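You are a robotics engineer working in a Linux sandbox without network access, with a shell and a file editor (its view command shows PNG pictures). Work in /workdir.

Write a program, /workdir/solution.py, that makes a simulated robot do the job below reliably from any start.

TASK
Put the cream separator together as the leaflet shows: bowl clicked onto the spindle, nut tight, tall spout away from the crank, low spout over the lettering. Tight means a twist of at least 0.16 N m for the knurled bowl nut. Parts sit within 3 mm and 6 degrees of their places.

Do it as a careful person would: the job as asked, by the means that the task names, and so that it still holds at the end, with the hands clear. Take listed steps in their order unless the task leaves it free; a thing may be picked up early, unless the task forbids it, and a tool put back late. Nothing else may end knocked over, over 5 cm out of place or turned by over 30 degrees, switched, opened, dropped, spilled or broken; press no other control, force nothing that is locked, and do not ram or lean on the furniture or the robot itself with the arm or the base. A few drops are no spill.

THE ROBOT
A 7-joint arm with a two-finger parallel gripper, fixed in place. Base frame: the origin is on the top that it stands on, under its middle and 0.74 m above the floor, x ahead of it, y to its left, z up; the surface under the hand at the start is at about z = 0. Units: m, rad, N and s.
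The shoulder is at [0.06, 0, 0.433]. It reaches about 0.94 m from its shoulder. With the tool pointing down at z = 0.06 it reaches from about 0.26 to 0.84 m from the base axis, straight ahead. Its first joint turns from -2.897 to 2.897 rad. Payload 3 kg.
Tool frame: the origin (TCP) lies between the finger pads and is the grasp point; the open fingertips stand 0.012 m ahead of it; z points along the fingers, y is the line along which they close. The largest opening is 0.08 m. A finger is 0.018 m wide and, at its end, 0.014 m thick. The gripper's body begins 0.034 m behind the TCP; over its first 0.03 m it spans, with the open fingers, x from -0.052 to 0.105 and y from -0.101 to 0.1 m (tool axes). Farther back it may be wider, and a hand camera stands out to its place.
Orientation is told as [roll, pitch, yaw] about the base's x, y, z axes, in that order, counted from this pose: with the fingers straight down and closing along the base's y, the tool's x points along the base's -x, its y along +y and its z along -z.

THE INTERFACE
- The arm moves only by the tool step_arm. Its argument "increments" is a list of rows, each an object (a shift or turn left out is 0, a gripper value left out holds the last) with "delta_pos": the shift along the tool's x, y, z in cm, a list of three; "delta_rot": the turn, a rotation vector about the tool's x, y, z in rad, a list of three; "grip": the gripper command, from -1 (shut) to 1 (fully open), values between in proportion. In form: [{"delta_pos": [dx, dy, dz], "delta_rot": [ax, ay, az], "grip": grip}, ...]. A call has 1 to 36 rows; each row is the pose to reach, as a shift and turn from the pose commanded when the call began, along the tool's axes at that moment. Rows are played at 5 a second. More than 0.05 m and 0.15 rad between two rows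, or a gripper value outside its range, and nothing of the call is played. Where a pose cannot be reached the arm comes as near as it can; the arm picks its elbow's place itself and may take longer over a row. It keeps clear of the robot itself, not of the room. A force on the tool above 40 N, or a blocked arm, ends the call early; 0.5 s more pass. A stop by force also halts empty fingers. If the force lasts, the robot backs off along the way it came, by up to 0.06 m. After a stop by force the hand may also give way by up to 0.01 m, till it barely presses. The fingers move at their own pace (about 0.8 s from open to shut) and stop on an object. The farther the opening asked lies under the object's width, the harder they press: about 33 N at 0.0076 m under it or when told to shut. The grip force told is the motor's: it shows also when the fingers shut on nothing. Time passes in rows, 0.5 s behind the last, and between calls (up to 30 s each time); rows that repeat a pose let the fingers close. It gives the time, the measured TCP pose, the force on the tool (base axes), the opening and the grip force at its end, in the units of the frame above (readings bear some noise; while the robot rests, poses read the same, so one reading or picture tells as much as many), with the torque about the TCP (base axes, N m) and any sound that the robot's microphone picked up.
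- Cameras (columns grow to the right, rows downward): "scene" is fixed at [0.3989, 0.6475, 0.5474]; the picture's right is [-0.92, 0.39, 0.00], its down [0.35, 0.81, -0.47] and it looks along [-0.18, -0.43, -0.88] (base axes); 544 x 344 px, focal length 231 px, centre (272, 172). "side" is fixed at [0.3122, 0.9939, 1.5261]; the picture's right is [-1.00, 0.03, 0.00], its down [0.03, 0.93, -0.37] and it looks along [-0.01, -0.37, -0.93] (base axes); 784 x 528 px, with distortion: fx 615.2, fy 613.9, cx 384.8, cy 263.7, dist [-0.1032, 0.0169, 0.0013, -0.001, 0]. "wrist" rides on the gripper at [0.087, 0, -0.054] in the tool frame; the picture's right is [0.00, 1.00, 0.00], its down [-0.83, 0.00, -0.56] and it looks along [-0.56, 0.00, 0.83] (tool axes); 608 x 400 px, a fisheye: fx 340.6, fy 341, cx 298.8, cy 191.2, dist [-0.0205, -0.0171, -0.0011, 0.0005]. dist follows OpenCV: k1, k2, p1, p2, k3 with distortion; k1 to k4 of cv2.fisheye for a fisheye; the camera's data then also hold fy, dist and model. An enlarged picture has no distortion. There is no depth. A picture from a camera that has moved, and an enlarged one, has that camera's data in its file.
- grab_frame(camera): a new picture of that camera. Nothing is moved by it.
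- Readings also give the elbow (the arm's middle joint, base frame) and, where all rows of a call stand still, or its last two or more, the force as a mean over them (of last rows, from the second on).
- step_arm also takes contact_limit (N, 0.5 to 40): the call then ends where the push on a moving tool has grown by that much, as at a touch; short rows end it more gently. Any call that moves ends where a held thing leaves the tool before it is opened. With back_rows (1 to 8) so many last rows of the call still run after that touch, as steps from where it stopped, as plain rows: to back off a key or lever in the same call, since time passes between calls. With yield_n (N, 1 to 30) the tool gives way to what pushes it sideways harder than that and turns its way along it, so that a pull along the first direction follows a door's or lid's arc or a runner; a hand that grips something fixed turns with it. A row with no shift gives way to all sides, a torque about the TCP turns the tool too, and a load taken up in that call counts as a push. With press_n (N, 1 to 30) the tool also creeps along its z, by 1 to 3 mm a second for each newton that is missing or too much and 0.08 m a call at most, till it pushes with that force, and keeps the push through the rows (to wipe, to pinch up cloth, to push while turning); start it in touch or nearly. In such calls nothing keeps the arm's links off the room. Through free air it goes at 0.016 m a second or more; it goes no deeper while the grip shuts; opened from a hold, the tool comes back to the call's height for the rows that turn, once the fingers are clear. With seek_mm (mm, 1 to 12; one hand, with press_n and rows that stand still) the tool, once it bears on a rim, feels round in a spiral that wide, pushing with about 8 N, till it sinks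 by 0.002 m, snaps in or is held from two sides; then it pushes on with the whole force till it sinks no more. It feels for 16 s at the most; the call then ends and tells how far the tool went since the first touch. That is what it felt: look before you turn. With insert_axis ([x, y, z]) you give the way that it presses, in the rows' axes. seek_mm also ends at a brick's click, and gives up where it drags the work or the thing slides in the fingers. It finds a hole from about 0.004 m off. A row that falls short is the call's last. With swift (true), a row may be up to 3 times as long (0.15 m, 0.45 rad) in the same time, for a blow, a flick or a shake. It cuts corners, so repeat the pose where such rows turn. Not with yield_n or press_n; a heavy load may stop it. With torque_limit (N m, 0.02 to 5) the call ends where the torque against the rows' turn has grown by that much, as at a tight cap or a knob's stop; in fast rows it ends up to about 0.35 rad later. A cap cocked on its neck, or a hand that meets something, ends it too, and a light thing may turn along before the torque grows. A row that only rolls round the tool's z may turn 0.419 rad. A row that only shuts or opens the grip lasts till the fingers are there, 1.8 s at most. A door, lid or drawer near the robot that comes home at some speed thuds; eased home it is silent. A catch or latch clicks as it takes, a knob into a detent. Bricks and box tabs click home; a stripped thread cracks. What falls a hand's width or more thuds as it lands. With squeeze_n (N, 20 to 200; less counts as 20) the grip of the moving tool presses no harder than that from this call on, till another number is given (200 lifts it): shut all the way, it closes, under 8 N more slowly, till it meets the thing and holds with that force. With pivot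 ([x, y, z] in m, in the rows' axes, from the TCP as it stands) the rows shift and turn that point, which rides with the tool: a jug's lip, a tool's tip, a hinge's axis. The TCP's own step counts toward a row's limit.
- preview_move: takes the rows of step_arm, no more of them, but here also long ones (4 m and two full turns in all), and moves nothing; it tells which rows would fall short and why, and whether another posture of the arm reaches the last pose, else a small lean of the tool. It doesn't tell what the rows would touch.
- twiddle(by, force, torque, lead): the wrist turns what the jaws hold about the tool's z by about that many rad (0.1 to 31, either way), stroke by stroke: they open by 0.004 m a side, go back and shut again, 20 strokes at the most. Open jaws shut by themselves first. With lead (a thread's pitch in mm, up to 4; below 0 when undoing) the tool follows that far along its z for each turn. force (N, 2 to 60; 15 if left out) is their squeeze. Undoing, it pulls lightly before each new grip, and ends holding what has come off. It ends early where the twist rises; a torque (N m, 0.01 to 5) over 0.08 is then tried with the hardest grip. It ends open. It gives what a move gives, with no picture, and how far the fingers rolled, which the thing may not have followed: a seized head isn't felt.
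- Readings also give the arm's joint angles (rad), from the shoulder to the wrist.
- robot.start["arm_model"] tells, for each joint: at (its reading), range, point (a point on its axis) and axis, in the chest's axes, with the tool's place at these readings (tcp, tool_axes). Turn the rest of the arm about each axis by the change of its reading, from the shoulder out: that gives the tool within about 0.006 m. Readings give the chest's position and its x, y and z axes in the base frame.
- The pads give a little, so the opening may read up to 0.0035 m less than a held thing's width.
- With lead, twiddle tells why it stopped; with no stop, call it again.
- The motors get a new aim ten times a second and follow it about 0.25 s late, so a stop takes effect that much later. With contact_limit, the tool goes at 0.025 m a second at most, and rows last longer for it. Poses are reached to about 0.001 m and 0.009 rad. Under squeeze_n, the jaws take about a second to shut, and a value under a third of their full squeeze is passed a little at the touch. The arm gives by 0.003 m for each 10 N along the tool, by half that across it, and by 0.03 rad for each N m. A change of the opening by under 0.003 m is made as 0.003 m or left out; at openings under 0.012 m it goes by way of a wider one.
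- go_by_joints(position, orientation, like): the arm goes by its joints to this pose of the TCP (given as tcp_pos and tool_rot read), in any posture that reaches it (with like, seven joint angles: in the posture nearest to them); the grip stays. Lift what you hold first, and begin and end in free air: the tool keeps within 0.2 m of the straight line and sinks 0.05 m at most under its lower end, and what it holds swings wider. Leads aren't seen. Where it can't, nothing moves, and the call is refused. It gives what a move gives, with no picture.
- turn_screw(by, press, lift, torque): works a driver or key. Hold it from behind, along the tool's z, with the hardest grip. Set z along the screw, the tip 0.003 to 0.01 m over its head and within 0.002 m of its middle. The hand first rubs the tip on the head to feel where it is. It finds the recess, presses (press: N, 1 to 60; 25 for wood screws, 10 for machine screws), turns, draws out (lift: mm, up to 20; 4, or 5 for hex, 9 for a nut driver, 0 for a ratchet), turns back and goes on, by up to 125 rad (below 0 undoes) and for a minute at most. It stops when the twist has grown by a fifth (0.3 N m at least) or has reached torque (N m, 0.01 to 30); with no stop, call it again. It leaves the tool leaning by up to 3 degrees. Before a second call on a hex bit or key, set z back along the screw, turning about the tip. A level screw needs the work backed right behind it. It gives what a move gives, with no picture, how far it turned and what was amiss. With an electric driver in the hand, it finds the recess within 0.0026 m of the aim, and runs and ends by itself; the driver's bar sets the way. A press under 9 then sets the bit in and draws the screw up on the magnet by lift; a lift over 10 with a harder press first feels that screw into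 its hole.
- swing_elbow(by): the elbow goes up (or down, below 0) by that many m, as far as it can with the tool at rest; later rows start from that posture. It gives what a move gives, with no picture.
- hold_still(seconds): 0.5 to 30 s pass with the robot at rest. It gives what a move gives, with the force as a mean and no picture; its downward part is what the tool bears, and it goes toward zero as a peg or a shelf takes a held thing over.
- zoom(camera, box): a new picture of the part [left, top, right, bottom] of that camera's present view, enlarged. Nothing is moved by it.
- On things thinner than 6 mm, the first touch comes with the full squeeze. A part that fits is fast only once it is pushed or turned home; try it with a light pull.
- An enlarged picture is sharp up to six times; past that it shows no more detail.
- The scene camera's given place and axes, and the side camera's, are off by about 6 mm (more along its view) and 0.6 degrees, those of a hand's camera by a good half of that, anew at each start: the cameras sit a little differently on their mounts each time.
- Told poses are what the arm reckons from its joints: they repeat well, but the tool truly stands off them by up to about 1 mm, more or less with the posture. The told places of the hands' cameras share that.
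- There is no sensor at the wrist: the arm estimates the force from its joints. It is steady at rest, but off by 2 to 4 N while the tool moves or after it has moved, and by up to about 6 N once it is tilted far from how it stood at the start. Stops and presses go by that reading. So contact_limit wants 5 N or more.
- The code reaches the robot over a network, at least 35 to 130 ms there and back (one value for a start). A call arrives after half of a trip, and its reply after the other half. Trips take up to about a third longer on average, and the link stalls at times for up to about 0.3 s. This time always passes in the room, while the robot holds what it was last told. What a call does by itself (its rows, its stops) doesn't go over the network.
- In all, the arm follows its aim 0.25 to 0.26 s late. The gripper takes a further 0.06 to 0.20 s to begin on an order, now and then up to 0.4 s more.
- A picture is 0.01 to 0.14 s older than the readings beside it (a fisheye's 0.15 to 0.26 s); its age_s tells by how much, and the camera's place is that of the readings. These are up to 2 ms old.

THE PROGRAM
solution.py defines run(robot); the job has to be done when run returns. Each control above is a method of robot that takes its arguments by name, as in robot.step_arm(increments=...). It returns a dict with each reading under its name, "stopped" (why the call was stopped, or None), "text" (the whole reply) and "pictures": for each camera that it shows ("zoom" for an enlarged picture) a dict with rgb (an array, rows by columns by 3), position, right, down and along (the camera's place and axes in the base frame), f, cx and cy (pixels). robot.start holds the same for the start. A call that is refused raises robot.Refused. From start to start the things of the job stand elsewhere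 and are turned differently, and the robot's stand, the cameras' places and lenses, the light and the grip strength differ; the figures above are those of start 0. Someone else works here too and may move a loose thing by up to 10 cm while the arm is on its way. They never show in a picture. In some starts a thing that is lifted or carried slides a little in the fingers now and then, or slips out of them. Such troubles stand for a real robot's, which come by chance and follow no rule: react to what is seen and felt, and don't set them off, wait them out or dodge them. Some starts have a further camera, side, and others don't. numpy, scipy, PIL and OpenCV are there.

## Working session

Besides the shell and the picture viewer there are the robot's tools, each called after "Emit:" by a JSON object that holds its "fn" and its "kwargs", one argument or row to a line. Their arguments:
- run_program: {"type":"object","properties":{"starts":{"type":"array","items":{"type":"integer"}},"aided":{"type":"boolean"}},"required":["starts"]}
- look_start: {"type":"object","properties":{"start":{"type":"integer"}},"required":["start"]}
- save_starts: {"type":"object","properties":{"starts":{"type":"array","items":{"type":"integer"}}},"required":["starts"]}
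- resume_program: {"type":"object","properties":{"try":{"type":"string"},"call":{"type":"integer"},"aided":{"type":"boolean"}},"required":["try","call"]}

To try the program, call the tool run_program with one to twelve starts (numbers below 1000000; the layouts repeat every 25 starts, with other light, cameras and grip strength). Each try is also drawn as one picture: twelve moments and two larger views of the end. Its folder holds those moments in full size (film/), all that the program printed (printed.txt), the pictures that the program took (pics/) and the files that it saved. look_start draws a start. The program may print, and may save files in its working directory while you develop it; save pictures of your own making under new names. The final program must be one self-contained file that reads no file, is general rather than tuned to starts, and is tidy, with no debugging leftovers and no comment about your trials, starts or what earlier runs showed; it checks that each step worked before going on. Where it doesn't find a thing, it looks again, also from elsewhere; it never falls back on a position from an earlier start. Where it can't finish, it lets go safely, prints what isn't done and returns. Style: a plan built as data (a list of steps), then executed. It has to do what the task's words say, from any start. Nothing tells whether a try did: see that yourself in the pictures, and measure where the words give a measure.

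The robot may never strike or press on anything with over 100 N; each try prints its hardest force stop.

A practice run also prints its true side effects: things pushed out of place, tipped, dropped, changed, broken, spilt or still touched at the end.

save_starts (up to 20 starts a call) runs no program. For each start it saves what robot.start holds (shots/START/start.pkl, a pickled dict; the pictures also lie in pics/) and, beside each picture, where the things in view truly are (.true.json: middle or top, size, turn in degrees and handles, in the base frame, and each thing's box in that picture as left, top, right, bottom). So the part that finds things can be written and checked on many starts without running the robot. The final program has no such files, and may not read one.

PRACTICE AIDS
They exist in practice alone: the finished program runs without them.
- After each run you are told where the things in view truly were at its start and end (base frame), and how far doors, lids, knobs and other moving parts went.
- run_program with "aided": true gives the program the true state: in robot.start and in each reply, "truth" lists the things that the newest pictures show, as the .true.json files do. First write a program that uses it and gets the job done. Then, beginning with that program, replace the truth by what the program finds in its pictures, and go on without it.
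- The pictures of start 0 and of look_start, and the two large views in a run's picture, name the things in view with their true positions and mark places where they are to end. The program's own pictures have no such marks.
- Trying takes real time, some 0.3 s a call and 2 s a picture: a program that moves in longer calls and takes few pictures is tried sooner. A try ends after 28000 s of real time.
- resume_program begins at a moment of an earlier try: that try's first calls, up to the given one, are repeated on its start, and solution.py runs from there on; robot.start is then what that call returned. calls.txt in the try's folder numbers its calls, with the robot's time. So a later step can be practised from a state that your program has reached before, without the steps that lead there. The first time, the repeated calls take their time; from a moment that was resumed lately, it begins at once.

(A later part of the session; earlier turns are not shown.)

```bash
cd /workdir && wc -l src/*.py && cat mk.sh && ls runs | tail -20
```

```text
  113 src/a_geom.py
  279 src/b_shapes.py
  117 src/c_cam.py
  149 src/d_find.py
   62 src/e_kin.py
  102 src/f_arm.py
  167 src/g_scene.py
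   64 src/h_plan.py
  293 src/i_grasp.py
  449 src/j_job.py
 1795 total
#!/bin/bash
# mk.sh STOP [RUN STEP] : dev build; prints the call number to resume at
cd /workdir; (cat src/*.py dev/hooks.py; echo "STOP=$1"; if [ -n "$2" ]; then echo "RESUME=('$2',$3)"; else echo "RESUME=None"; fi; [ -n "$HACK" ] && cat $HACK) > solution.py
python3 -c "import ast;ast.parse(open('solution.py').read())"
[ -n "$2" ] && grep "^== $3 " runs/$2/printed.txt; true
020_start11
020_start12
020_start13
020_start2
021_start0
021_start1
021_start2
021_start3
021_start6
021_start7
021_start8
021_start9
022_start0
022_start1
022_start14
022_start16
022_start17
022_start3
022_start8
022_start9
```

```bash
cd /workdir && cat src/j_job.py
```

```text
# ---------------------------------------------------------------- doing it

class Job:
    def __init__(self, robot):
        self.arm = Arm(robot)
        self.kinematics = self.arm.kinematics
        self.scene = self.planner = None
        self.held = None                     # the hold on the part between the pads
        self.astray = None                   # a part that has left the hand and has not been seen since
        self.surveys = self.attempts = 0     # attempts at the seat with the present hold

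    @property
    def carried(self):
        return Thing(self.held.shape, self.arm.pose @ self.held.pose.inverse)

    @property
    def remaining(self):
        return PLAN[len(self.scene.stack) - 1:] if self.scene else PLAN

    # ----- getting about

    def check_hold(self):
        if self.held and not self.arm.gripping:
            self.astray, self.held = self.carried, None
            raise Trouble("it slipped out of the fingers")

    def glide(self, *goals, **options):
        """Moves the tool; says why it was stopped, if it was."""
        stopped = self.arm.glide(*goals, **options)
        self.check_hold()
        return stopped

    def reach(self, *goals, **options):
        """Moves the tool through free air; says whether it got to the last goal."""
        for _ in range(3):
            stopped = self.glide(*goals, **options)
            if stopped not in (None, SHORT):
                self.glide(self.arm.aim.shifted(UP * 0.03), contact_limit=10)
                raise Trouble(f"the arm was stopped: {stopped}")
            goals, miss = goals[-1:], apart(goals[-1], self.arm.pose)
            if miss < 0.003 or miss > 0.03:
                break
        return miss < 0.005

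    def rise(self, by, **options):
        self.reach(self.arm.aim.shifted(UP * by), **options)

    def cross(self, goal, by_joints):
        """Goes up and across to above the goal; says whether it got there."""
        arm, kinematics = self.arm, self.kinematics
        load = [Thing(hand(round(arm.gap, 2)), Pose())] + ([self.carried.at(self.held.pose.inverse)] if self.held else [])
        up, down = self.planner.route(arm.aim, arm.joints, goal, load, by_joints) or (None, None)
        if not up or not by_joints and any(map(kinematics.cramp, up + down)):
            return False
        if not by_joints:
            return self.reach(*(kinematics.forward(joints)[0] for joints in between(up[-1], down[-1], 0.1)))
        for joints in waypoints(up) + waypoints([up[-1], down[-1]], 0.6) + waypoints(down[:0:-1] or down):
            stopped = arm.swing_to(joints)
            self.check_hold()
            if stopped not in (None, SHORT):
                raise Trouble(f"the arm was stopped: {stopped}")
        return norm((arm.pose.p - goal.p)[:2]) < 0.01

    def move(self, goal, onward=0.0):
        """Up, across and down again, in a posture in which the arm can go `onward` farther down."""
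        arm, bottom = self.arm, goal.shifted(-UP * onward)
        if not any(self.cross(goal, by_joints) and self.planner.may_descend(arm.pose, arm.joints, bottom)
                   for by_joints in (False, True)):
            raise Trouble("there is no clear way for the arm")
        slow = np.arange(min(arm.aim.p[2] - goal.p[2], 0.09), 0.004, -0.013)
        if apart(arm.aim, goal) > 0.002 and not self.reach(*(goal.shifted(UP * height) for height in slow), goal):
            raise Trouble("the arm falls short of a pose")

    # ----- looking

    def over(self, point, height):
        """The tool pose for looking down on the table round the point."""
        slant = math.atan2(max(0.03, norm(point[:2]) - 0.52), height)
        return self.arm.aimed(point, height / math.cos(slant), self.kinematics.azimuth(point), 0.47 - slant, 0.47)

    def view_over(self, point, half, height):
        self.move(self.over(point, height))
        return self.arm.look(point, half)

    def find_housing(self):
        """Finds the housing, and from several sides of it the true seat of the camera."""
        arm, first = self.arm, self.kinematics.azimuth(self.arm.pose.p)
        arm.set_gap(0.08)
        for azimuth in first + np.array([0, -0.5, 0.5, -1, 1]):
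            arm.travel(self.over(0.5 * heading(azimuth), 0.6))
            housing = housing_in(arm.look())
            if housing and housing.score > 0.55:
                break
        else:
            raise Trouble("the housing is not to be seen")
        views, pad_views = [], []
        for distance, yaw, tilt, off in ((0.34, -1.5, 0.55, 0.45), (0.35, -1.2, 0, 0.6), (0.31, 0, 0.3, 0.3), (0.48, 0.3, 0, 0.35),
                                         (0.35, 1.5, 0, 0.6), (0.33, 1.5, 0.55, 0.7), (0.32, 3.1, -0.1, 0.4)):
            pose = arm.aimed(housing.middle, distance, self.kinematics.azimuth(housing.middle) + yaw, tilt, off)
            if arm.travel(pose):
                views.append(arm.look(housing.cloud, 0.015))
                if len(views) % 2:
                    pad_views.append(arm.look(arm.pose(PADS.sketch), 0.012))
        doubt = spread(0.006, 0.005, 0.015, 0.03)
        housing = max((housing.at(upright(housing.pose.p, housing.pose.yaw + yaw)) for yaw in circle(4)),
                      key=lambda turned: sum(fit(turned, [view], doubt).score for view in views[::2]))
        arm.correction, housing = calibrate(housing, views, pad_views)
        self.scene = Scene(housing)
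        self.planner = Planner(self.kinematics, self.scene)

    def find_leaflet(self):
        frame = self.scene.mat.pose
        self.arm.travel(self.over(frame([0.29, 0.26, 0.05]), 0.54))
        view = self.arm.look()
        spots = self.scene.spots(frame([0.38, 0.22, 0]), 0.2, 0.12, 0.006) * [1, 1, 0]
        guesses = distinct(scan(LEAFLET, 0, frame.yaw + np.arange(-0.5, 0.5, 0.04), view, spots, 0.004), 5)
        self.scene.fixtures.append(max((fit(guess, [view], spread(0.006, 0.001, 0.005, 0.04)) for guess in guesses),
                                       key=lambda thing: thing.score))

    def take_stock(self, views, spots):
        """Brings the list of loose things up to date; a spout is seen from above, where nothing hides its tube."""
        scene = self.scene
        for thing in scene.take_stock([step.shape for step in self.remaining] + [HOLDER], views, spots):
            if thing.shape in SPOUTS:
                view, others = [self.view_over(thing.middle, 0.13, 0.33)], scene.things(thing)
                scene.update(thing, best_spin(fit(thing, view, spread(0.003, 0.003, 0.05), others), view, others))

    def survey(self):
        """Looks along the whole table for the loose parts, each time from other places."""
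        frame, count = self.scene.mat.pose, 5 + self.surveys % 3
        across, height = (0.02, -0.06, 0.1)[self.surveys % 3], (0.52, 0.46, 0.42)[self.surveys % 3]
        self.surveys += 1
        self.arm.set_gap(0.08)
        views = [self.view_over(frame([x, across, 0]), 0.52 * height, height) for x in np.linspace(0.44, -0.44, count)]
        self.take_stock(views, self.scene.spots(frame([0, 0.04, 0]), 0.62, 0.28))

    def look_round(self, point):
        """Looks for what has moved near the point."""
        self.rise(0.03)
        self.arm.set_gap(0.08)
        self.take_stock([self.view_over(point * [1, 1, 0], 0.2, 0.46)], self.scene.spots(point, 0.16, 0.16))

    def inspect(self, thing):
        """The thing as seen from where the hand is now; None where too little of it is in view."""
        others, view = self.scene.things(thing), self.arm.look(thing.sketch, 0.02)
        if len(view.outline(thing, others)[0]) < 40:
            return None
        seen = fit(thing, [view], spread(0.004, 0.003, 0.06, 0.05), others)
        if seen.score < 0.6:
            seen = max(seen, fit(thing, [view], spread(0.01, 0.005, 0.15, 0.2), others), key=lambda t: t.score)
        seen.score -= max(0, colour_miss(seen, [view], others) - 0.25)
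        if seen.pose.tilt > 1 and abs(self.scene.height(seen.cloud)) < 0.005:
            seen = self.scene.grounded(seen, view)
        return like_spun(seen, thing)

    def in_hand(self):
        """Measures how the part sits between the pads."""
        tool, part = self.arm.pose, self.carried
        view = self.arm.look(part.sketch, 0.02)
        slips = [np.r_[size * axis, 0, 0, 0] for size, axis in zip((0.002, 0.0005, 0.002), tool.R.T)]
        twists = [size * np.r_[np.cross(axis, part.middle - tool.p), axis] for size, axis in zip((0.02, 0.08, 0.03), tool.R.T)]
        doubt = np.array(slips + twists)
        seen = fit(part, [view], doubt, self.scene.stack)
        if seen.score < 0.65:
            seen = max(seen, fit(part, [view], 3 * doubt, self.scene.stack), key=lambda t: t.score)
        if seen.score > 0.35:
            self.held = replace(self.held, pose=like_spun(seen, part).pose.inverse @ tool)

    # ----- taking a part

    def look_closely(self, part, gripper):
        """Corrects the places of the part and of what stands close to it or to the gripper."""
        scene = self.scene
        near = [thing for thing in scene.loose if thing is not part
                and min(room(gripper, [thing], COLUMN[:5]), room(part, [thing]) + 0.008) < 0.015]
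        for thing in near + [part]:
            seen = self.inspect(thing)
            if seen and seen.score > 0.45:
                seen = scene.update(thing, seen)
            elif thing is part or seen and seen.score < 0.2:
                scene.loose.remove(thing)
                scene.mirages.append(thing)
                self.look_round(thing.middle)
                raise Trouble("things are not where they were")
        return seen

    def approach(self, part, seat=None):
        """Hovers over the part, ready to take it; gives it with the hold, or None if the hand has no room."""
        scene, planner = self.scene, self.planner
        for second_look in (False, True, True):
            part = scene.update(part, squared_up(part))
            hold = planner.any_grasp(part, seat)
            if second_look and not hold:
                break
            self.arm.set_gap(hold.opening if hold else 0.08)
            if hold:
                tool = part.pose @ hold.pose
                planner.tried.append(tool)
                hover = part.cloud[:, 2].max() + 0.045 - tool.p[2]
                self.move(tool.shifted(UP * hover), hover)
            else:
                tool = upright(part.middle) @ Pose(R=TOOL_DOWN)
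                self.move(self.over(part.middle, 0.3))
            part = self.look_closely(part, Thing(hand(hold.opening if hold else 0.08), tool))
            if hold and planner.pick_cost(part, hold) < np.inf:
                return part, hold
        return None

    def choose(self, step):
        """Hovers over a part for the step, or else over one that keeps the hand from it."""
        scene, seat = self.scene, self.berth(step)
        if not scene.loose_like(step.shape):
            self.survey()
        if not scene.loose_like(step.shape):
            raise Trouble("it is not to be seen")
        for part in sorted(scene.loose_like(step.shape), key=lambda thing: -thing.score):
            if part in scene.loose and (found := self.approach(part, seat)):
                return found
        for other in self.planner.in_the_way(scene.loose_like(step.shape)[0], seat):
            if other in scene.loose and (found := self.approach(other)):
                return found
        self.shove(scene.loose_like(step.shape)[0])
        raise Trouble("there was no room for the hand round it")

    def shove(self, part):
        """Pushes the part gently out of a corner, if there is a way."""
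        start, end = self.planner.shove(part) or (None, None)
        if start:
            self.arm.set_gap(0)
            self.move(start.shifted(UP * 0.03), 0.03)
            if self.lower(start, 0.002, contact_limit=6):
                self.glide(end, contact_limit=8, pace=0.005)
                self.reach(self.arm.aim.shifted(0.004 * unit(start.p - end.p)))
            self.scene.loose.remove(part)
            self.look_round(part.middle + (end.p - start.p) / 2)

    def pick(self, step):
        arm, (part, hold) = self.arm, self.choose(step)
        tool = part.pose @ hold.pose
        self.reach(tool.shifted((arm.aim.p - tool.p) * UP), tool.shifted(UP * 0.022), pace=0.012)
        if not self.lower(tool, 0.002, contact_limit=6):
            self.look_round(part.middle)
            raise Trouble("the fingers met something on the way down")
        shift = self.planner.way_out(part, Thing(hand(hold.width), tool))
        arm.close()
        if not (arm.gripping and -0.004 < arm.gap - hold.width < 0.003):
            arm.set_gap(hold.opening)
            self.look_round(part.middle)
            raise Trouble("the fingers did not close on it as they should")
        self.scene.loose.remove(part)
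        self.planner.tried.clear()
        self.held, self.attempts = hold, 0
        if shift.any():
            self.reach(arm.aim.shifted(UP * 0.002), arm.aim.shifted(UP * 0.002 + shift), pace=0.005)
        self.rise(0.04, pace=0.011)
        self.in_hand()

    # ----- setting a part down

    def seat(self, step):
        housing, base = self.scene.stack[0].pose, next(thing.pose for thing in self.scene.stack if thing.shape is step.onto)
        mouth = base(UP * (housing.p[2] + step.entry * MM - base.p[2]))
        return upright([*mouth[:2], housing.p[2] + step.seat * MM], housing.yaw + math.radians(step.yaw or 0))

    def berth(self, step, yaws=None):
        yaws = [0] if step.yaw is not None else circle(12) if yaws is None else yaws
        return Berth([self.seat(step) @ upright([0, 0, 0], yaw) for yaw in yaws], step.slide * MM,
                     0.1 if step.finish == "tighten" else STEEPEST + 0.1)

    def holding(self, pose):
        """The tool's pose that puts the held part at this one."""
        return pose @ self.held.pose

    def lower(self, goal, within, beyond=0.0, **feel):
        """Goes straight down to the goal's height, or to a touch `beyond` it; says whether the tool got within so much."""
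        for _ in range(5):
            before = self.arm.pose.p[2]
            self.glide(self.arm.aim.shifted(UP * (goal.p[2] - beyond - self.arm.aim.p[2])), **feel)
            if self.arm.pose.p[2] < goal.p[2] + within:
                return True
            if self.arm.pose.p[2] > before - 0.001:
                break
        return False

    def let_go(self):
        self.arm.set_gap(self.held.release)
        self.astray, self.held = self.carried, None
        self.rise(0.055, pace=0.014)
        self.arm.set_gap(0.07)

    def park(self, seat=None):
        """Sets the held part down on a free place, such that it can be taken from there to the seat."""
        places = (self.planner.place(self.carried, self.held, berth)[1]
                  for berth in self.planner.berths(self.carried, seat) if berth is not seat)
        goal = next(filter(None, places), None)
        if goal is None:
            raise Trouble("there is no way to set it down")
        over = goal.shifted(UP * 0.025)
        self.move(self.holding(over), 0.025)
        self.in_hand()
        self.reach(self.holding(over), pace=0.012)
        self.lower(self.holding(goal), 0.002, 0.003, contact_limit=6, pace=0.003)
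        self.let_go()
        self.scene.loose.append(self.astray)
        self.astray = None

    def line_up(self, step):
        """Holds the part over its seat; gives the pose at which to let go, or None if the hold does not allow it."""
        seat, yaws = self.seat(step), None
        for _ in range(5):
            goal = self.planner.place(self.carried, self.held, self.berth(step, yaws))[1]
            if goal is None:
                if yaws is None:
                    return None
                yaws = None
                continue
            yaws, height = [goal.yaw - seat.yaw], seat.p[2] + (step.entry - step.seat + 22) * MM - goal.p[2]
            self.move(self.holding(goal.shifted(UP * height)), height)
            self.in_hand()
            if apart(self.carried.pose, goal.shifted(UP * height)) < 0.006:
                return goal
        raise Trouble("it will not stay still in the fingers")

    def insert(self, step, goal):
        """Lowers the lined-up part to the goal, giving way to what guides it."""
        seat = self.seat(step)
        above = goal.shifted(UP * (seat.p[2] + (step.entry - step.seat + 6) * MM - goal.p[2]))
        self.reach(self.holding(above), pace=0.012)
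        beyond = 0.003 if goal.p[2] < seat.p[2] + MM else 0
        goal = goal.shifted(UP * step.travel * MM)
        if self.lower(self.holding(goal), 0.0025, beyond, pace=0.003, yield_n=3, contact_limit=10):
            return
        self.in_hand()
        if self.carried.pose.p[2] > goal.p[2] + 0.0025:
            self.arm.do("step_arm", increments=[{}] * 4, press_n=8, seek_mm=3, insert_axis=(-UP @ self.arm.pose.R).tolist())
            if not self.lower(self.holding(goal), 0.0025, beyond, pace=0.003, yield_n=3, contact_limit=10):
                self.glide(self.holding(self.carried.pose.shifted(UP * (above.p[2] - self.carried.pose.p[2]))), pace=0.006, yield_n=3)
                raise Trouble("it does not go down")

    def click(self, step):
        """Presses the part down, each time harder, till it is heard to snap in."""
        for force in (14, 22, 30, 37):
            if not self.arm.heard_click:
                self.glide(self.arm.aim.shifted(-UP * 0.02), contact_limit=force, pace=0.003)
        if not self.arm.heard_click:
            self.rise(0.04, pace=0.005)
            raise Trouble("it does not click home")

    def tighten(self, step):
        """Runs the nut down till the twist rises with it on its seat; else takes it off again."""
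        for _ in range(4):
            stopped = self.arm.do("twiddle", by=25, force=20, torque=TORQUE, lead=PITCH)
            if stopped:
                break
        if "twist" in (stopped or "") and self.carried.pose.p[2] < self.seat(step).p[2] + 0.003:
            return
        for _ in range(4):
            if self.arm.do("twiddle", by=-25, force=30, torque=2 * TORQUE, lead=-PITCH):
                break
        self.let_go()
        raise Trouble("it does not run down tight")

    def place(self, step):
        """Takes the held part to its seat; or sets it down again, if it is another or the hold won't do."""
        if self.held.shape is not step.shape:
            return self.park()
        self.attempts += 1
        goal = self.line_up(step) if self.attempts < 3 else None
        if goal is None:
            return self.park(self.berth(step))
        self.arm.heard_click = False
        self.insert(step, goal)
        if step.finish:
            getattr(self, step.finish)(step)
        self.let_go()
        self.account_for(step, fastened=bool(step.finish))

    def account_for(self, step, fastened=False):
        """Finds out where the part went that left the hand: onto its seat, or elsewhere."""
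        scene, part, seat = self.scene, self.astray, self.seat(step)
        if part.shape is not step.shape or norm((part.middle - seat.p)[:2]) > 0.1:
            self.astray = None
            return self.look_round(part.middle)
        seated = part.at(upright(seat.p, part.pose.yaw if step.yaw is None else seat.yaw))
        azimuth, rim, views = self.kinematics.azimuth(seat.p), part.shape.bounds[1][1], []
        for pose in (self.over(seated.middle, 0.3) if part.shape in SPOUTS else None,
                     *(self.arm.aimed(seated.middle, 0.25, azimuth + yaw) for yaw in (0.0, 1.2))):
            if pose:
                self.move(pose)
            views.append(self.arm.look(np.vstack([seated.sketch, part.sketch]), 0.06 if part.shape in SPOUTS else 0.02))
            seen = max((fit(guess, views, spread(0.0015, 0.004, 0.03, 0.05), scene.stack) for guess in (seated, part)),
                       key=lambda thing: thing.score)
            if part.shape in SPOUTS:
                seen = best_spin(seen, views, scene.stack)
            off = seated.pose.inverse @ seen.pose
            good = (seen.score > 0.5 and norm(off.p[:2]) < 0.0028 and -0.005 < off.p[2] < 0.0022
                    and off.tilt < min(0.08, 0.0018 / rim) and (step.yaw is None or abs(off.yaw) < 0.07))
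            if good:
                break
        self.astray = None
        if fastened or good and not step.finish:
            return scene.stack.append(seen if good else seated)
        if seen.score > 0.5 and off.p[2] > -0.005:
            scene.loose.append(seen)
            raise Trouble("it does not sit right")
        self.look_round(part.middle)
        raise Trouble("it is not on its seat")

    def fit_part(self, step):
        """Works at the step till the part is seen on its seat."""
        for _ in range(18):
            try:
                if self.astray:
                    self.account_for(step)
                elif self.held:
                    self.place(step)
                else:
                    self.pick(step)
            except (Trouble, self.arm.robot.Refused) as trouble:
                print(f"{step.name}: {trouble}")
            if step not in self.remaining:
                return
        raise Trouble(f"the {step.name} would not go on")

    def withdraw(self):
        """Sets down what is in the hand, and takes the hand clear."""
        try:
            if self.held:
                self.park()
            self.rise(max(0.0, 0.5 - self.arm.pose.p[2]))
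        except (Trouble, self.arm.robot.Refused) as trouble:
            print(f"On withdrawing: {trouble}")


def run(robot):
    job = Job(robot)
    try:
        job.find_housing()
        job.find_leaflet()
        job.survey()
        for step in PLAN:
            job.fit_part(step)
    except (Trouble, robot.Refused) as trouble:
        print(f"Stopped: {trouble}. Not done: {', '.join(step.name for step in job.remaining)}.")
    else:
        print("The separator is together.")
    job.withdraw()
```

```bash
cd /workdir && cat src/a_geom.py src/e_kin.py src/f_arm.py src/h_plan.py
```

```text
import itertools
import math
import re
import time
from dataclasses import dataclass, replace
from functools import cached_property, lru_cache

import cv2
import numpy as np
from scipy.optimize import least_squares
from scipy.spatial.transform import Rotation

MM = 1e-3
UP = np.array([0.0, 0.0, 1.0])
TOOL_DOWN = np.diag([-1.0, 1.0, -1.0])


class Trouble(Exception):
    """A step did not work out; the text says what was seen or felt."""


# ---------------------------------------------------------------- geometry

def norm(v):
    return np.sqrt(np.einsum("...i,...i", v, v))


def unit(v):
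    v = np.asarray(v, float)
    return v / (norm(v)[..., None] + 1e-12)


def turn(vector):
    return cv2.Rodrigues(np.asarray(vector, float))[0]


def turn_of(matrix):
    return Rotation.from_matrix(matrix).as_rotvec()


def heading(angle):
    return np.array([math.cos(angle), math.sin(angle), 0.0])


def bearing(v):
    return math.atan2(v[1], v[0])


def wrap(angle):
    return (angle + math.pi) % math.tau - math.pi


def angle_between(a, b):
    return math.acos(np.clip(unit(a) @ unit(b), -1, 1))


def swing(a, b):
    """The shortest turn that takes direction a to direction b."""
    axis = np.cross(a, b)
    return turn(unit(axis if norm(axis) > 1e-9 else [1, 0, 0]) * angle_between(a, b))


def thinned(items, most):
    return items if len(items) <= most else items[np.linspace(0, len(items) - 1, most).astype(int)]


def circle(count):
    return np.arange(count) * math.tau / count


class Pose:
    """A rigid placement: called on points it maps them, and `@` chains two."""

    def __init__(self, p=(0, 0, 0), R=np.eye(3)):
        self.p, self.R = np.array(p, float), np.array(R, float)

    def __call__(self, points):
        return np.asarray(points, float) @ self.R.T + self.p

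    def __matmul__(self, other):
        return Pose(self(other.p), self.R @ other.R)

    @property
    def inverse(self):
        return Pose(-self.R.T @ self.p, self.R.T)

    @property
    def axis(self):
        return self.R[:, 2]

    @property
    def yaw(self):
        return bearing(self.R[:, 0])

    @property
    def tilt(self):
        return angle_between(self.axis, UP)

    def shifted(self, by):
        return Pose(self.p + by, self.R)

    def turned(self, vector, about):
        R = turn(vector)
        return Pose(about + R @ (self.p - about), R @ self.R)


def upright(p, yaw=0.0):
    return Pose(p, turn(UP * yaw))


def apart(a, b):
    """How far two poses differ, a turn counted as the way it takes a point 0.1 m off."""
    return norm(a.p - b.p) + 0.1 * norm(turn_of(a.R @ b.R.T))


# ---------------------------------------------------------------- the arm

class Kinematics:
    """The arm's joints as told at the start, for judging reach and posture."""

    def __init__(self, start):
        model = start["arm_model"]
        chest = Pose(start["chest position"], np.array(start["chest axes"]).T)
        self.zero = np.array(model["at"])
        self.low, self.high = np.array(model["range"]).T
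        self.points = chest(model["point"])
        self.axes = unit(model["axis"]) @ chest.R.T
        self.tool = tool_pose(start)

    def forward(self, joints):
        """The tool's pose, and each joint's point and axis."""
        link, points, axes = Pose(), [], []
        for point, axis, angle in zip(self.points, self.axes, joints - self.zero):
            points.append(link(point))
            axes.append(link.R @ axis)
            link = link @ Pose().turned(axis * angle, point)
        return link @ self.tool, np.array(points), np.array(axes)

    def forearm(self, joints):
        _, points, axes = self.forward(joints)
        return Thing(FOREARM, Pose(points[5], np.array([np.cross(axes[4], axes[5]), axes[5], -axes[4]]).T))

    def cramp(self, joints):
        """Above zero where the elbow is nearly folded or the wrist nearly straight: there the arm, left to itself, writhes."""
        return max(0, joints[3] - self.high[3] + 0.22) + max(0, 0.25 - joints[5]) + max(0, abs(joints[2]) - 0.9)

    def azimuth(self, point):
        return bearing(point - self.points[0])

    def solve(self, goal, joints=None, margin=0.05):
        """Joint angles that reach the goal with the elbow up, or None."""
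        if joints is None:
            azimuth = self.azimuth(goal.p - 0.15 * goal.axis)
            level = swing(goal.axis, -UP) @ goal.R @ TOOL_DOWN
            middle = (self.low[6] + self.high[6]) / 2
            roll = middle + wrap(azimuth - bearing(level[:, 0]) - middle)
            joints = np.array([azimuth - 0.05, 0.3, 0.05, 2.0, 0.0, 0.9, roll])
        low, high = self.low + margin, self.high - margin
        low[3], high[3] = 0.65, self.high[3] - 0.008
        for _ in range(40):
            tool, points, axes = self.forward(joints)
            error = np.r_[goal.p - tool.p, 0.3 * turn_of(goal.R @ tool.R.T)]
            if norm(error) < 4e-4:
                return joints
            freedom = np.array([1, 1, 0.25, 1, 1, 1, 1.0])
            for _ in range(2):
                J = np.c_[np.cross(axes, tool.p - points), 0.3 * axes].T * freedom
                step = freedom * (J.T @ np.linalg.solve(J @ J.T + 2e-5 * np.eye(6), error))
                freedom[(joints >= high) & (step > 0) | (joints <= low) & (step < 0)] = 0
            joints = np.clip(joints + step / max(1, abs(step).max() / 0.4), low, high)
        return None


def tool_pose(reading):
    return Pose(reading["tcp_pos"], Rotation.from_euler("xyz", reading["tool_rot"]).as_matrix() @ TOOL_DOWN)


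SHORT = "it fell short"


class Arm:
    """The robot's controls, in terms of poses in the base frame."""

    def __init__(self, robot):
        self.robot, self.reading = robot, robot.start
        self.kinematics = Kinematics(robot.start)
        picture = robot.start["pictures"]["wrist"]
        self.lens = Lens(picture)
        self.mount = self.pose.inverse @ told_camera(picture)
        self.correction = Pose()             # from the camera's told place to its true one
        self.aim = self.pose                 # the pose last commanded, from which rows count
        self.closed_on = 0.0
        self.heard_click = False

    @property
    def pose(self):
        return tool_pose(self.reading)

    @property
    def gap(self):
        return self.reading["finger_gap"]

    @property
    def joints(self):
        return np.array(self.reading["joint angles"])

    def do(self, control, aim=None, **arguments):
        """Calls a control that is to end at the aim; gives the reason if it was stopped."""
        self.reading = getattr(self.robot, control)(**arguments)
        self.heard_click |= bool(re.search("^heard.*(snap|click)", self.reading["text"], re.MULTILINE))
        if aim is None or self.reading["stopped"] or apart(aim, self.pose) > 0.004:
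            self.aim = self.pose
        else:
            self.aim = aim.shifted((self.pose.p - aim.p) / 2)
        return self.reading["stopped"]

    def glide(self, *goals, pace=0.04, **options):
        """Moves the tool along straight lines through the goals, by at most `pace` a row."""
        path, last = [], self.aim
        for goal in goals:
            shift, vector = goal.p - last.p, turn_of(goal.R @ last.R.T)
            count = 1 + int(max(norm(shift) / pace, norm(vector) / 0.14))
            path += [last.turned(vector * k / count, last.p).shifted(shift * k / count) for k in range(1, count + 1)]
            last = goal
        while path:
            steps = [self.aim.inverse @ pose for pose in path[:18]]
            rows = [{"delta_pos": (100 * step.p).tolist(), "delta_rot": turn_of(step.R).tolist()} for step in steps]
            aim, path = path[len(rows) - 1], path[len(rows):]
            if self.do("step_arm", aim, increments=rows, **options) or apart(aim, self.pose) > 0.008:
                return self.reading["stopped"] or SHORT
        return None

    def swing_to(self, joints):
        """Goes through free air to that posture, or at least to its pose."""
        goal = self.kinematics.forward(joints)[0]
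        orientation = Rotation.from_matrix(goal.R @ TOOL_DOWN).as_euler("xyz")
        try:
            return self.do("go_by_joints", goal, position=goal.p.tolist(), orientation=orientation.tolist(), like=joints.tolist())
        except self.robot.Refused:
            return self.glide(goal)

    def travel(self, goal):
        """Goes to a pose high above everything; says whether it is within reach."""
        joints = self.kinematics.solve(goal)
        return joints is not None and not self.swing_to(joints)

    def set_gap(self, gap):
        return self.do("step_arm", self.aim, increments=[{"grip": float(np.clip(gap / 0.04 - 1, -1, 1))}])

    def close(self):
        if self.set_gap(0):
            self.glide(self.aim.shifted(UP * MM))
            self.set_gap(0)
        self.closed_on = self.gap

    @property
    def gripping(self):
        return self.gap > max(MM, 0.6 * self.closed_on) and self.reading["finger_force"] > 3

    def aimed(self, point, distance, yaw, tilt=0.0, off=0.5):
        """The tool pose whose camera has the point at that distance, `off` rad from the fingers' direction."""
        R = turn(UP * yaw) @ turn([0, tilt, 0]) @ TOOL_DOWN
        return Pose(point - R @ (distance * np.array([-math.sin(off), 0, math.cos(off)]) + self.mount.p), R)

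    def look(self, points=None, border=0.0):
        """A view from the hand once it has settled: all of it, or enlarged round the points."""
        time.sleep(0.4)
        if points is None:
            picture = self.robot.grab_frame(camera="wrist")["pictures"]["wrist"]
        else:
            q = (self.pose @ self.mount @ self.correction).inverse(np.reshape(points, (-1, 3)))
            uv = self.lens.pixels(q)
            half = max(50, np.ptp(uv, axis=0).max() / 2 + border / norm(q).mean() * self.lens.focal[0])
            middle = np.clip((uv.min(0) + uv.max(0)) / 2, 50, self.lens.size - 50)
            box = np.clip([middle - half, middle + half], 0, self.lens.size).astype(int)
            picture = self.robot.zoom(camera="wrist", box=box.ravel().tolist())["pictures"]["zoom"]
        return View(picture, self.correction, Thing(Shape(*hand(self.gap).solids[:7]), self.pose))


# ---------------------------------------------------------------- the plan

@dataclass(frozen=True)
class Grip:
    """Where the pads bear on a part, in mm: at one of the `heights` on its axis, or on a wall `out` from it."""
    heights: tuple
    width: float
    depths: tuple            # how far ahead of the TCP that place may lie
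    lean: float = 15.0       # the most that the fingers may lean from the part's axis, in degrees
    out: float = 0.0
    flare: float = 0.0       # how far that wall leans outward, in degrees
    play: float = 8.0        # room left for each pad on the way in
    slack: float = 3.0       # and on the way out


@dataclass(frozen=True)
class Step:
    """One picture of the leaflet: a part, what it is centred on, and its foot's height (mm) above the mat."""
    name: str
    shape: Shape
    onto: Shape
    seat: float
    entry: float             # its foot's height where it first meets the others
    slide: float = 0.0       # how far above its seat it may be let go
    yaw: float = None        # degrees from the crank, for a spout
    finish: str = None       # what fastens it
    travel: float = 0.0      # and how much farther down that takes it


PLAN = [
    Step("bowl bottom", BOWL, HOUSING, 96.5, 125, finish="click", travel=1.5),
    Step("distributor", DISTRIBUTOR, BOWL, 102.3, 222.5, slide=75),
    *(Step(f"disc {k + 1}", DISC, BOWL, 112 + 10 * k, 222.5, slide=70) for k in range(6)),
    Step("top disc", TOP_DISC, BOWL, 172, 222.5, slide=30),
    Step("hood", HOOD, BOWL, 102.3, 222.5, slide=10),
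    Step("nut", NUT, BOWL, 210.2, 223.5, finish="tighten", travel=13.3),
    Step("tall spout", TALL_SPOUT, HOUSING, 118.3, 226, yaw=180),
    Step("low spout", LOW_SPOUT, TALL_SPOUT, 198.2, 226, yaw=-90),
    Step("float chamber", CHAMBER, LOW_SPOUT, 232.2, 240),
    Step("float", FLOAT, CHAMBER, 242.2, 272, slide=8),
    Step("tank", TANK, CHAMBER, 262.5, 272),
    Step("stopper", STOPPER, TANK, 273.7, 289, slide=4),
]
TORQUE, PITCH = 0.25, 2      # of the nut, in N m and mm
SPOUTS = TALL_SPOUT, LOW_SPOUT

GRIPS = {
    BOWL: [Grip((100, 60, 80, 40), 15.8, (2,), lean=135, play=10)],
    DISTRIBUTOR: [Grip((19.5,), 26, (8,))],
    DISC: [Grip((21.5,), 26, (9.2,))],
    TOP_DISC: [Grip((22,), 26, (9,))],
    HOOD: [Grip((104.2,), 32, (8.7,)), Grip((69, 45, 20), 68, (7,), lean=135, play=6)],
    NUT: [Grip((8,), 31, (6, 2, 9), lean=105)],
    TALL_SPOUT: [Grip((80,), 4, (5,), out=47.9)],
    LOW_SPOUT: [Grip((33,), 4, (4,), out=47.9)],
    CHAMBER: [Grip((29,), 58, (3,))],
    FLOAT: [Grip((20,), 12, (7,), slack=1.6)],
    TANK: [Grip((60,), 4, (4,), out=62.5, flare=7.1)],
    STOPPER: [Grip((70, 75), 22, (3, 6, 9), lean=135, play=6), Grip((46, 25), 9.6, (8.5,), lean=135, play=6),
              Grip((73,), 24.8, (3, 6, 9), lean=135, out=1.4, flare=25, play=5),
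              Grip((75,), 24.4, (3, 6, 9), lean=135, out=5, flare=45, play=5)],
}
```

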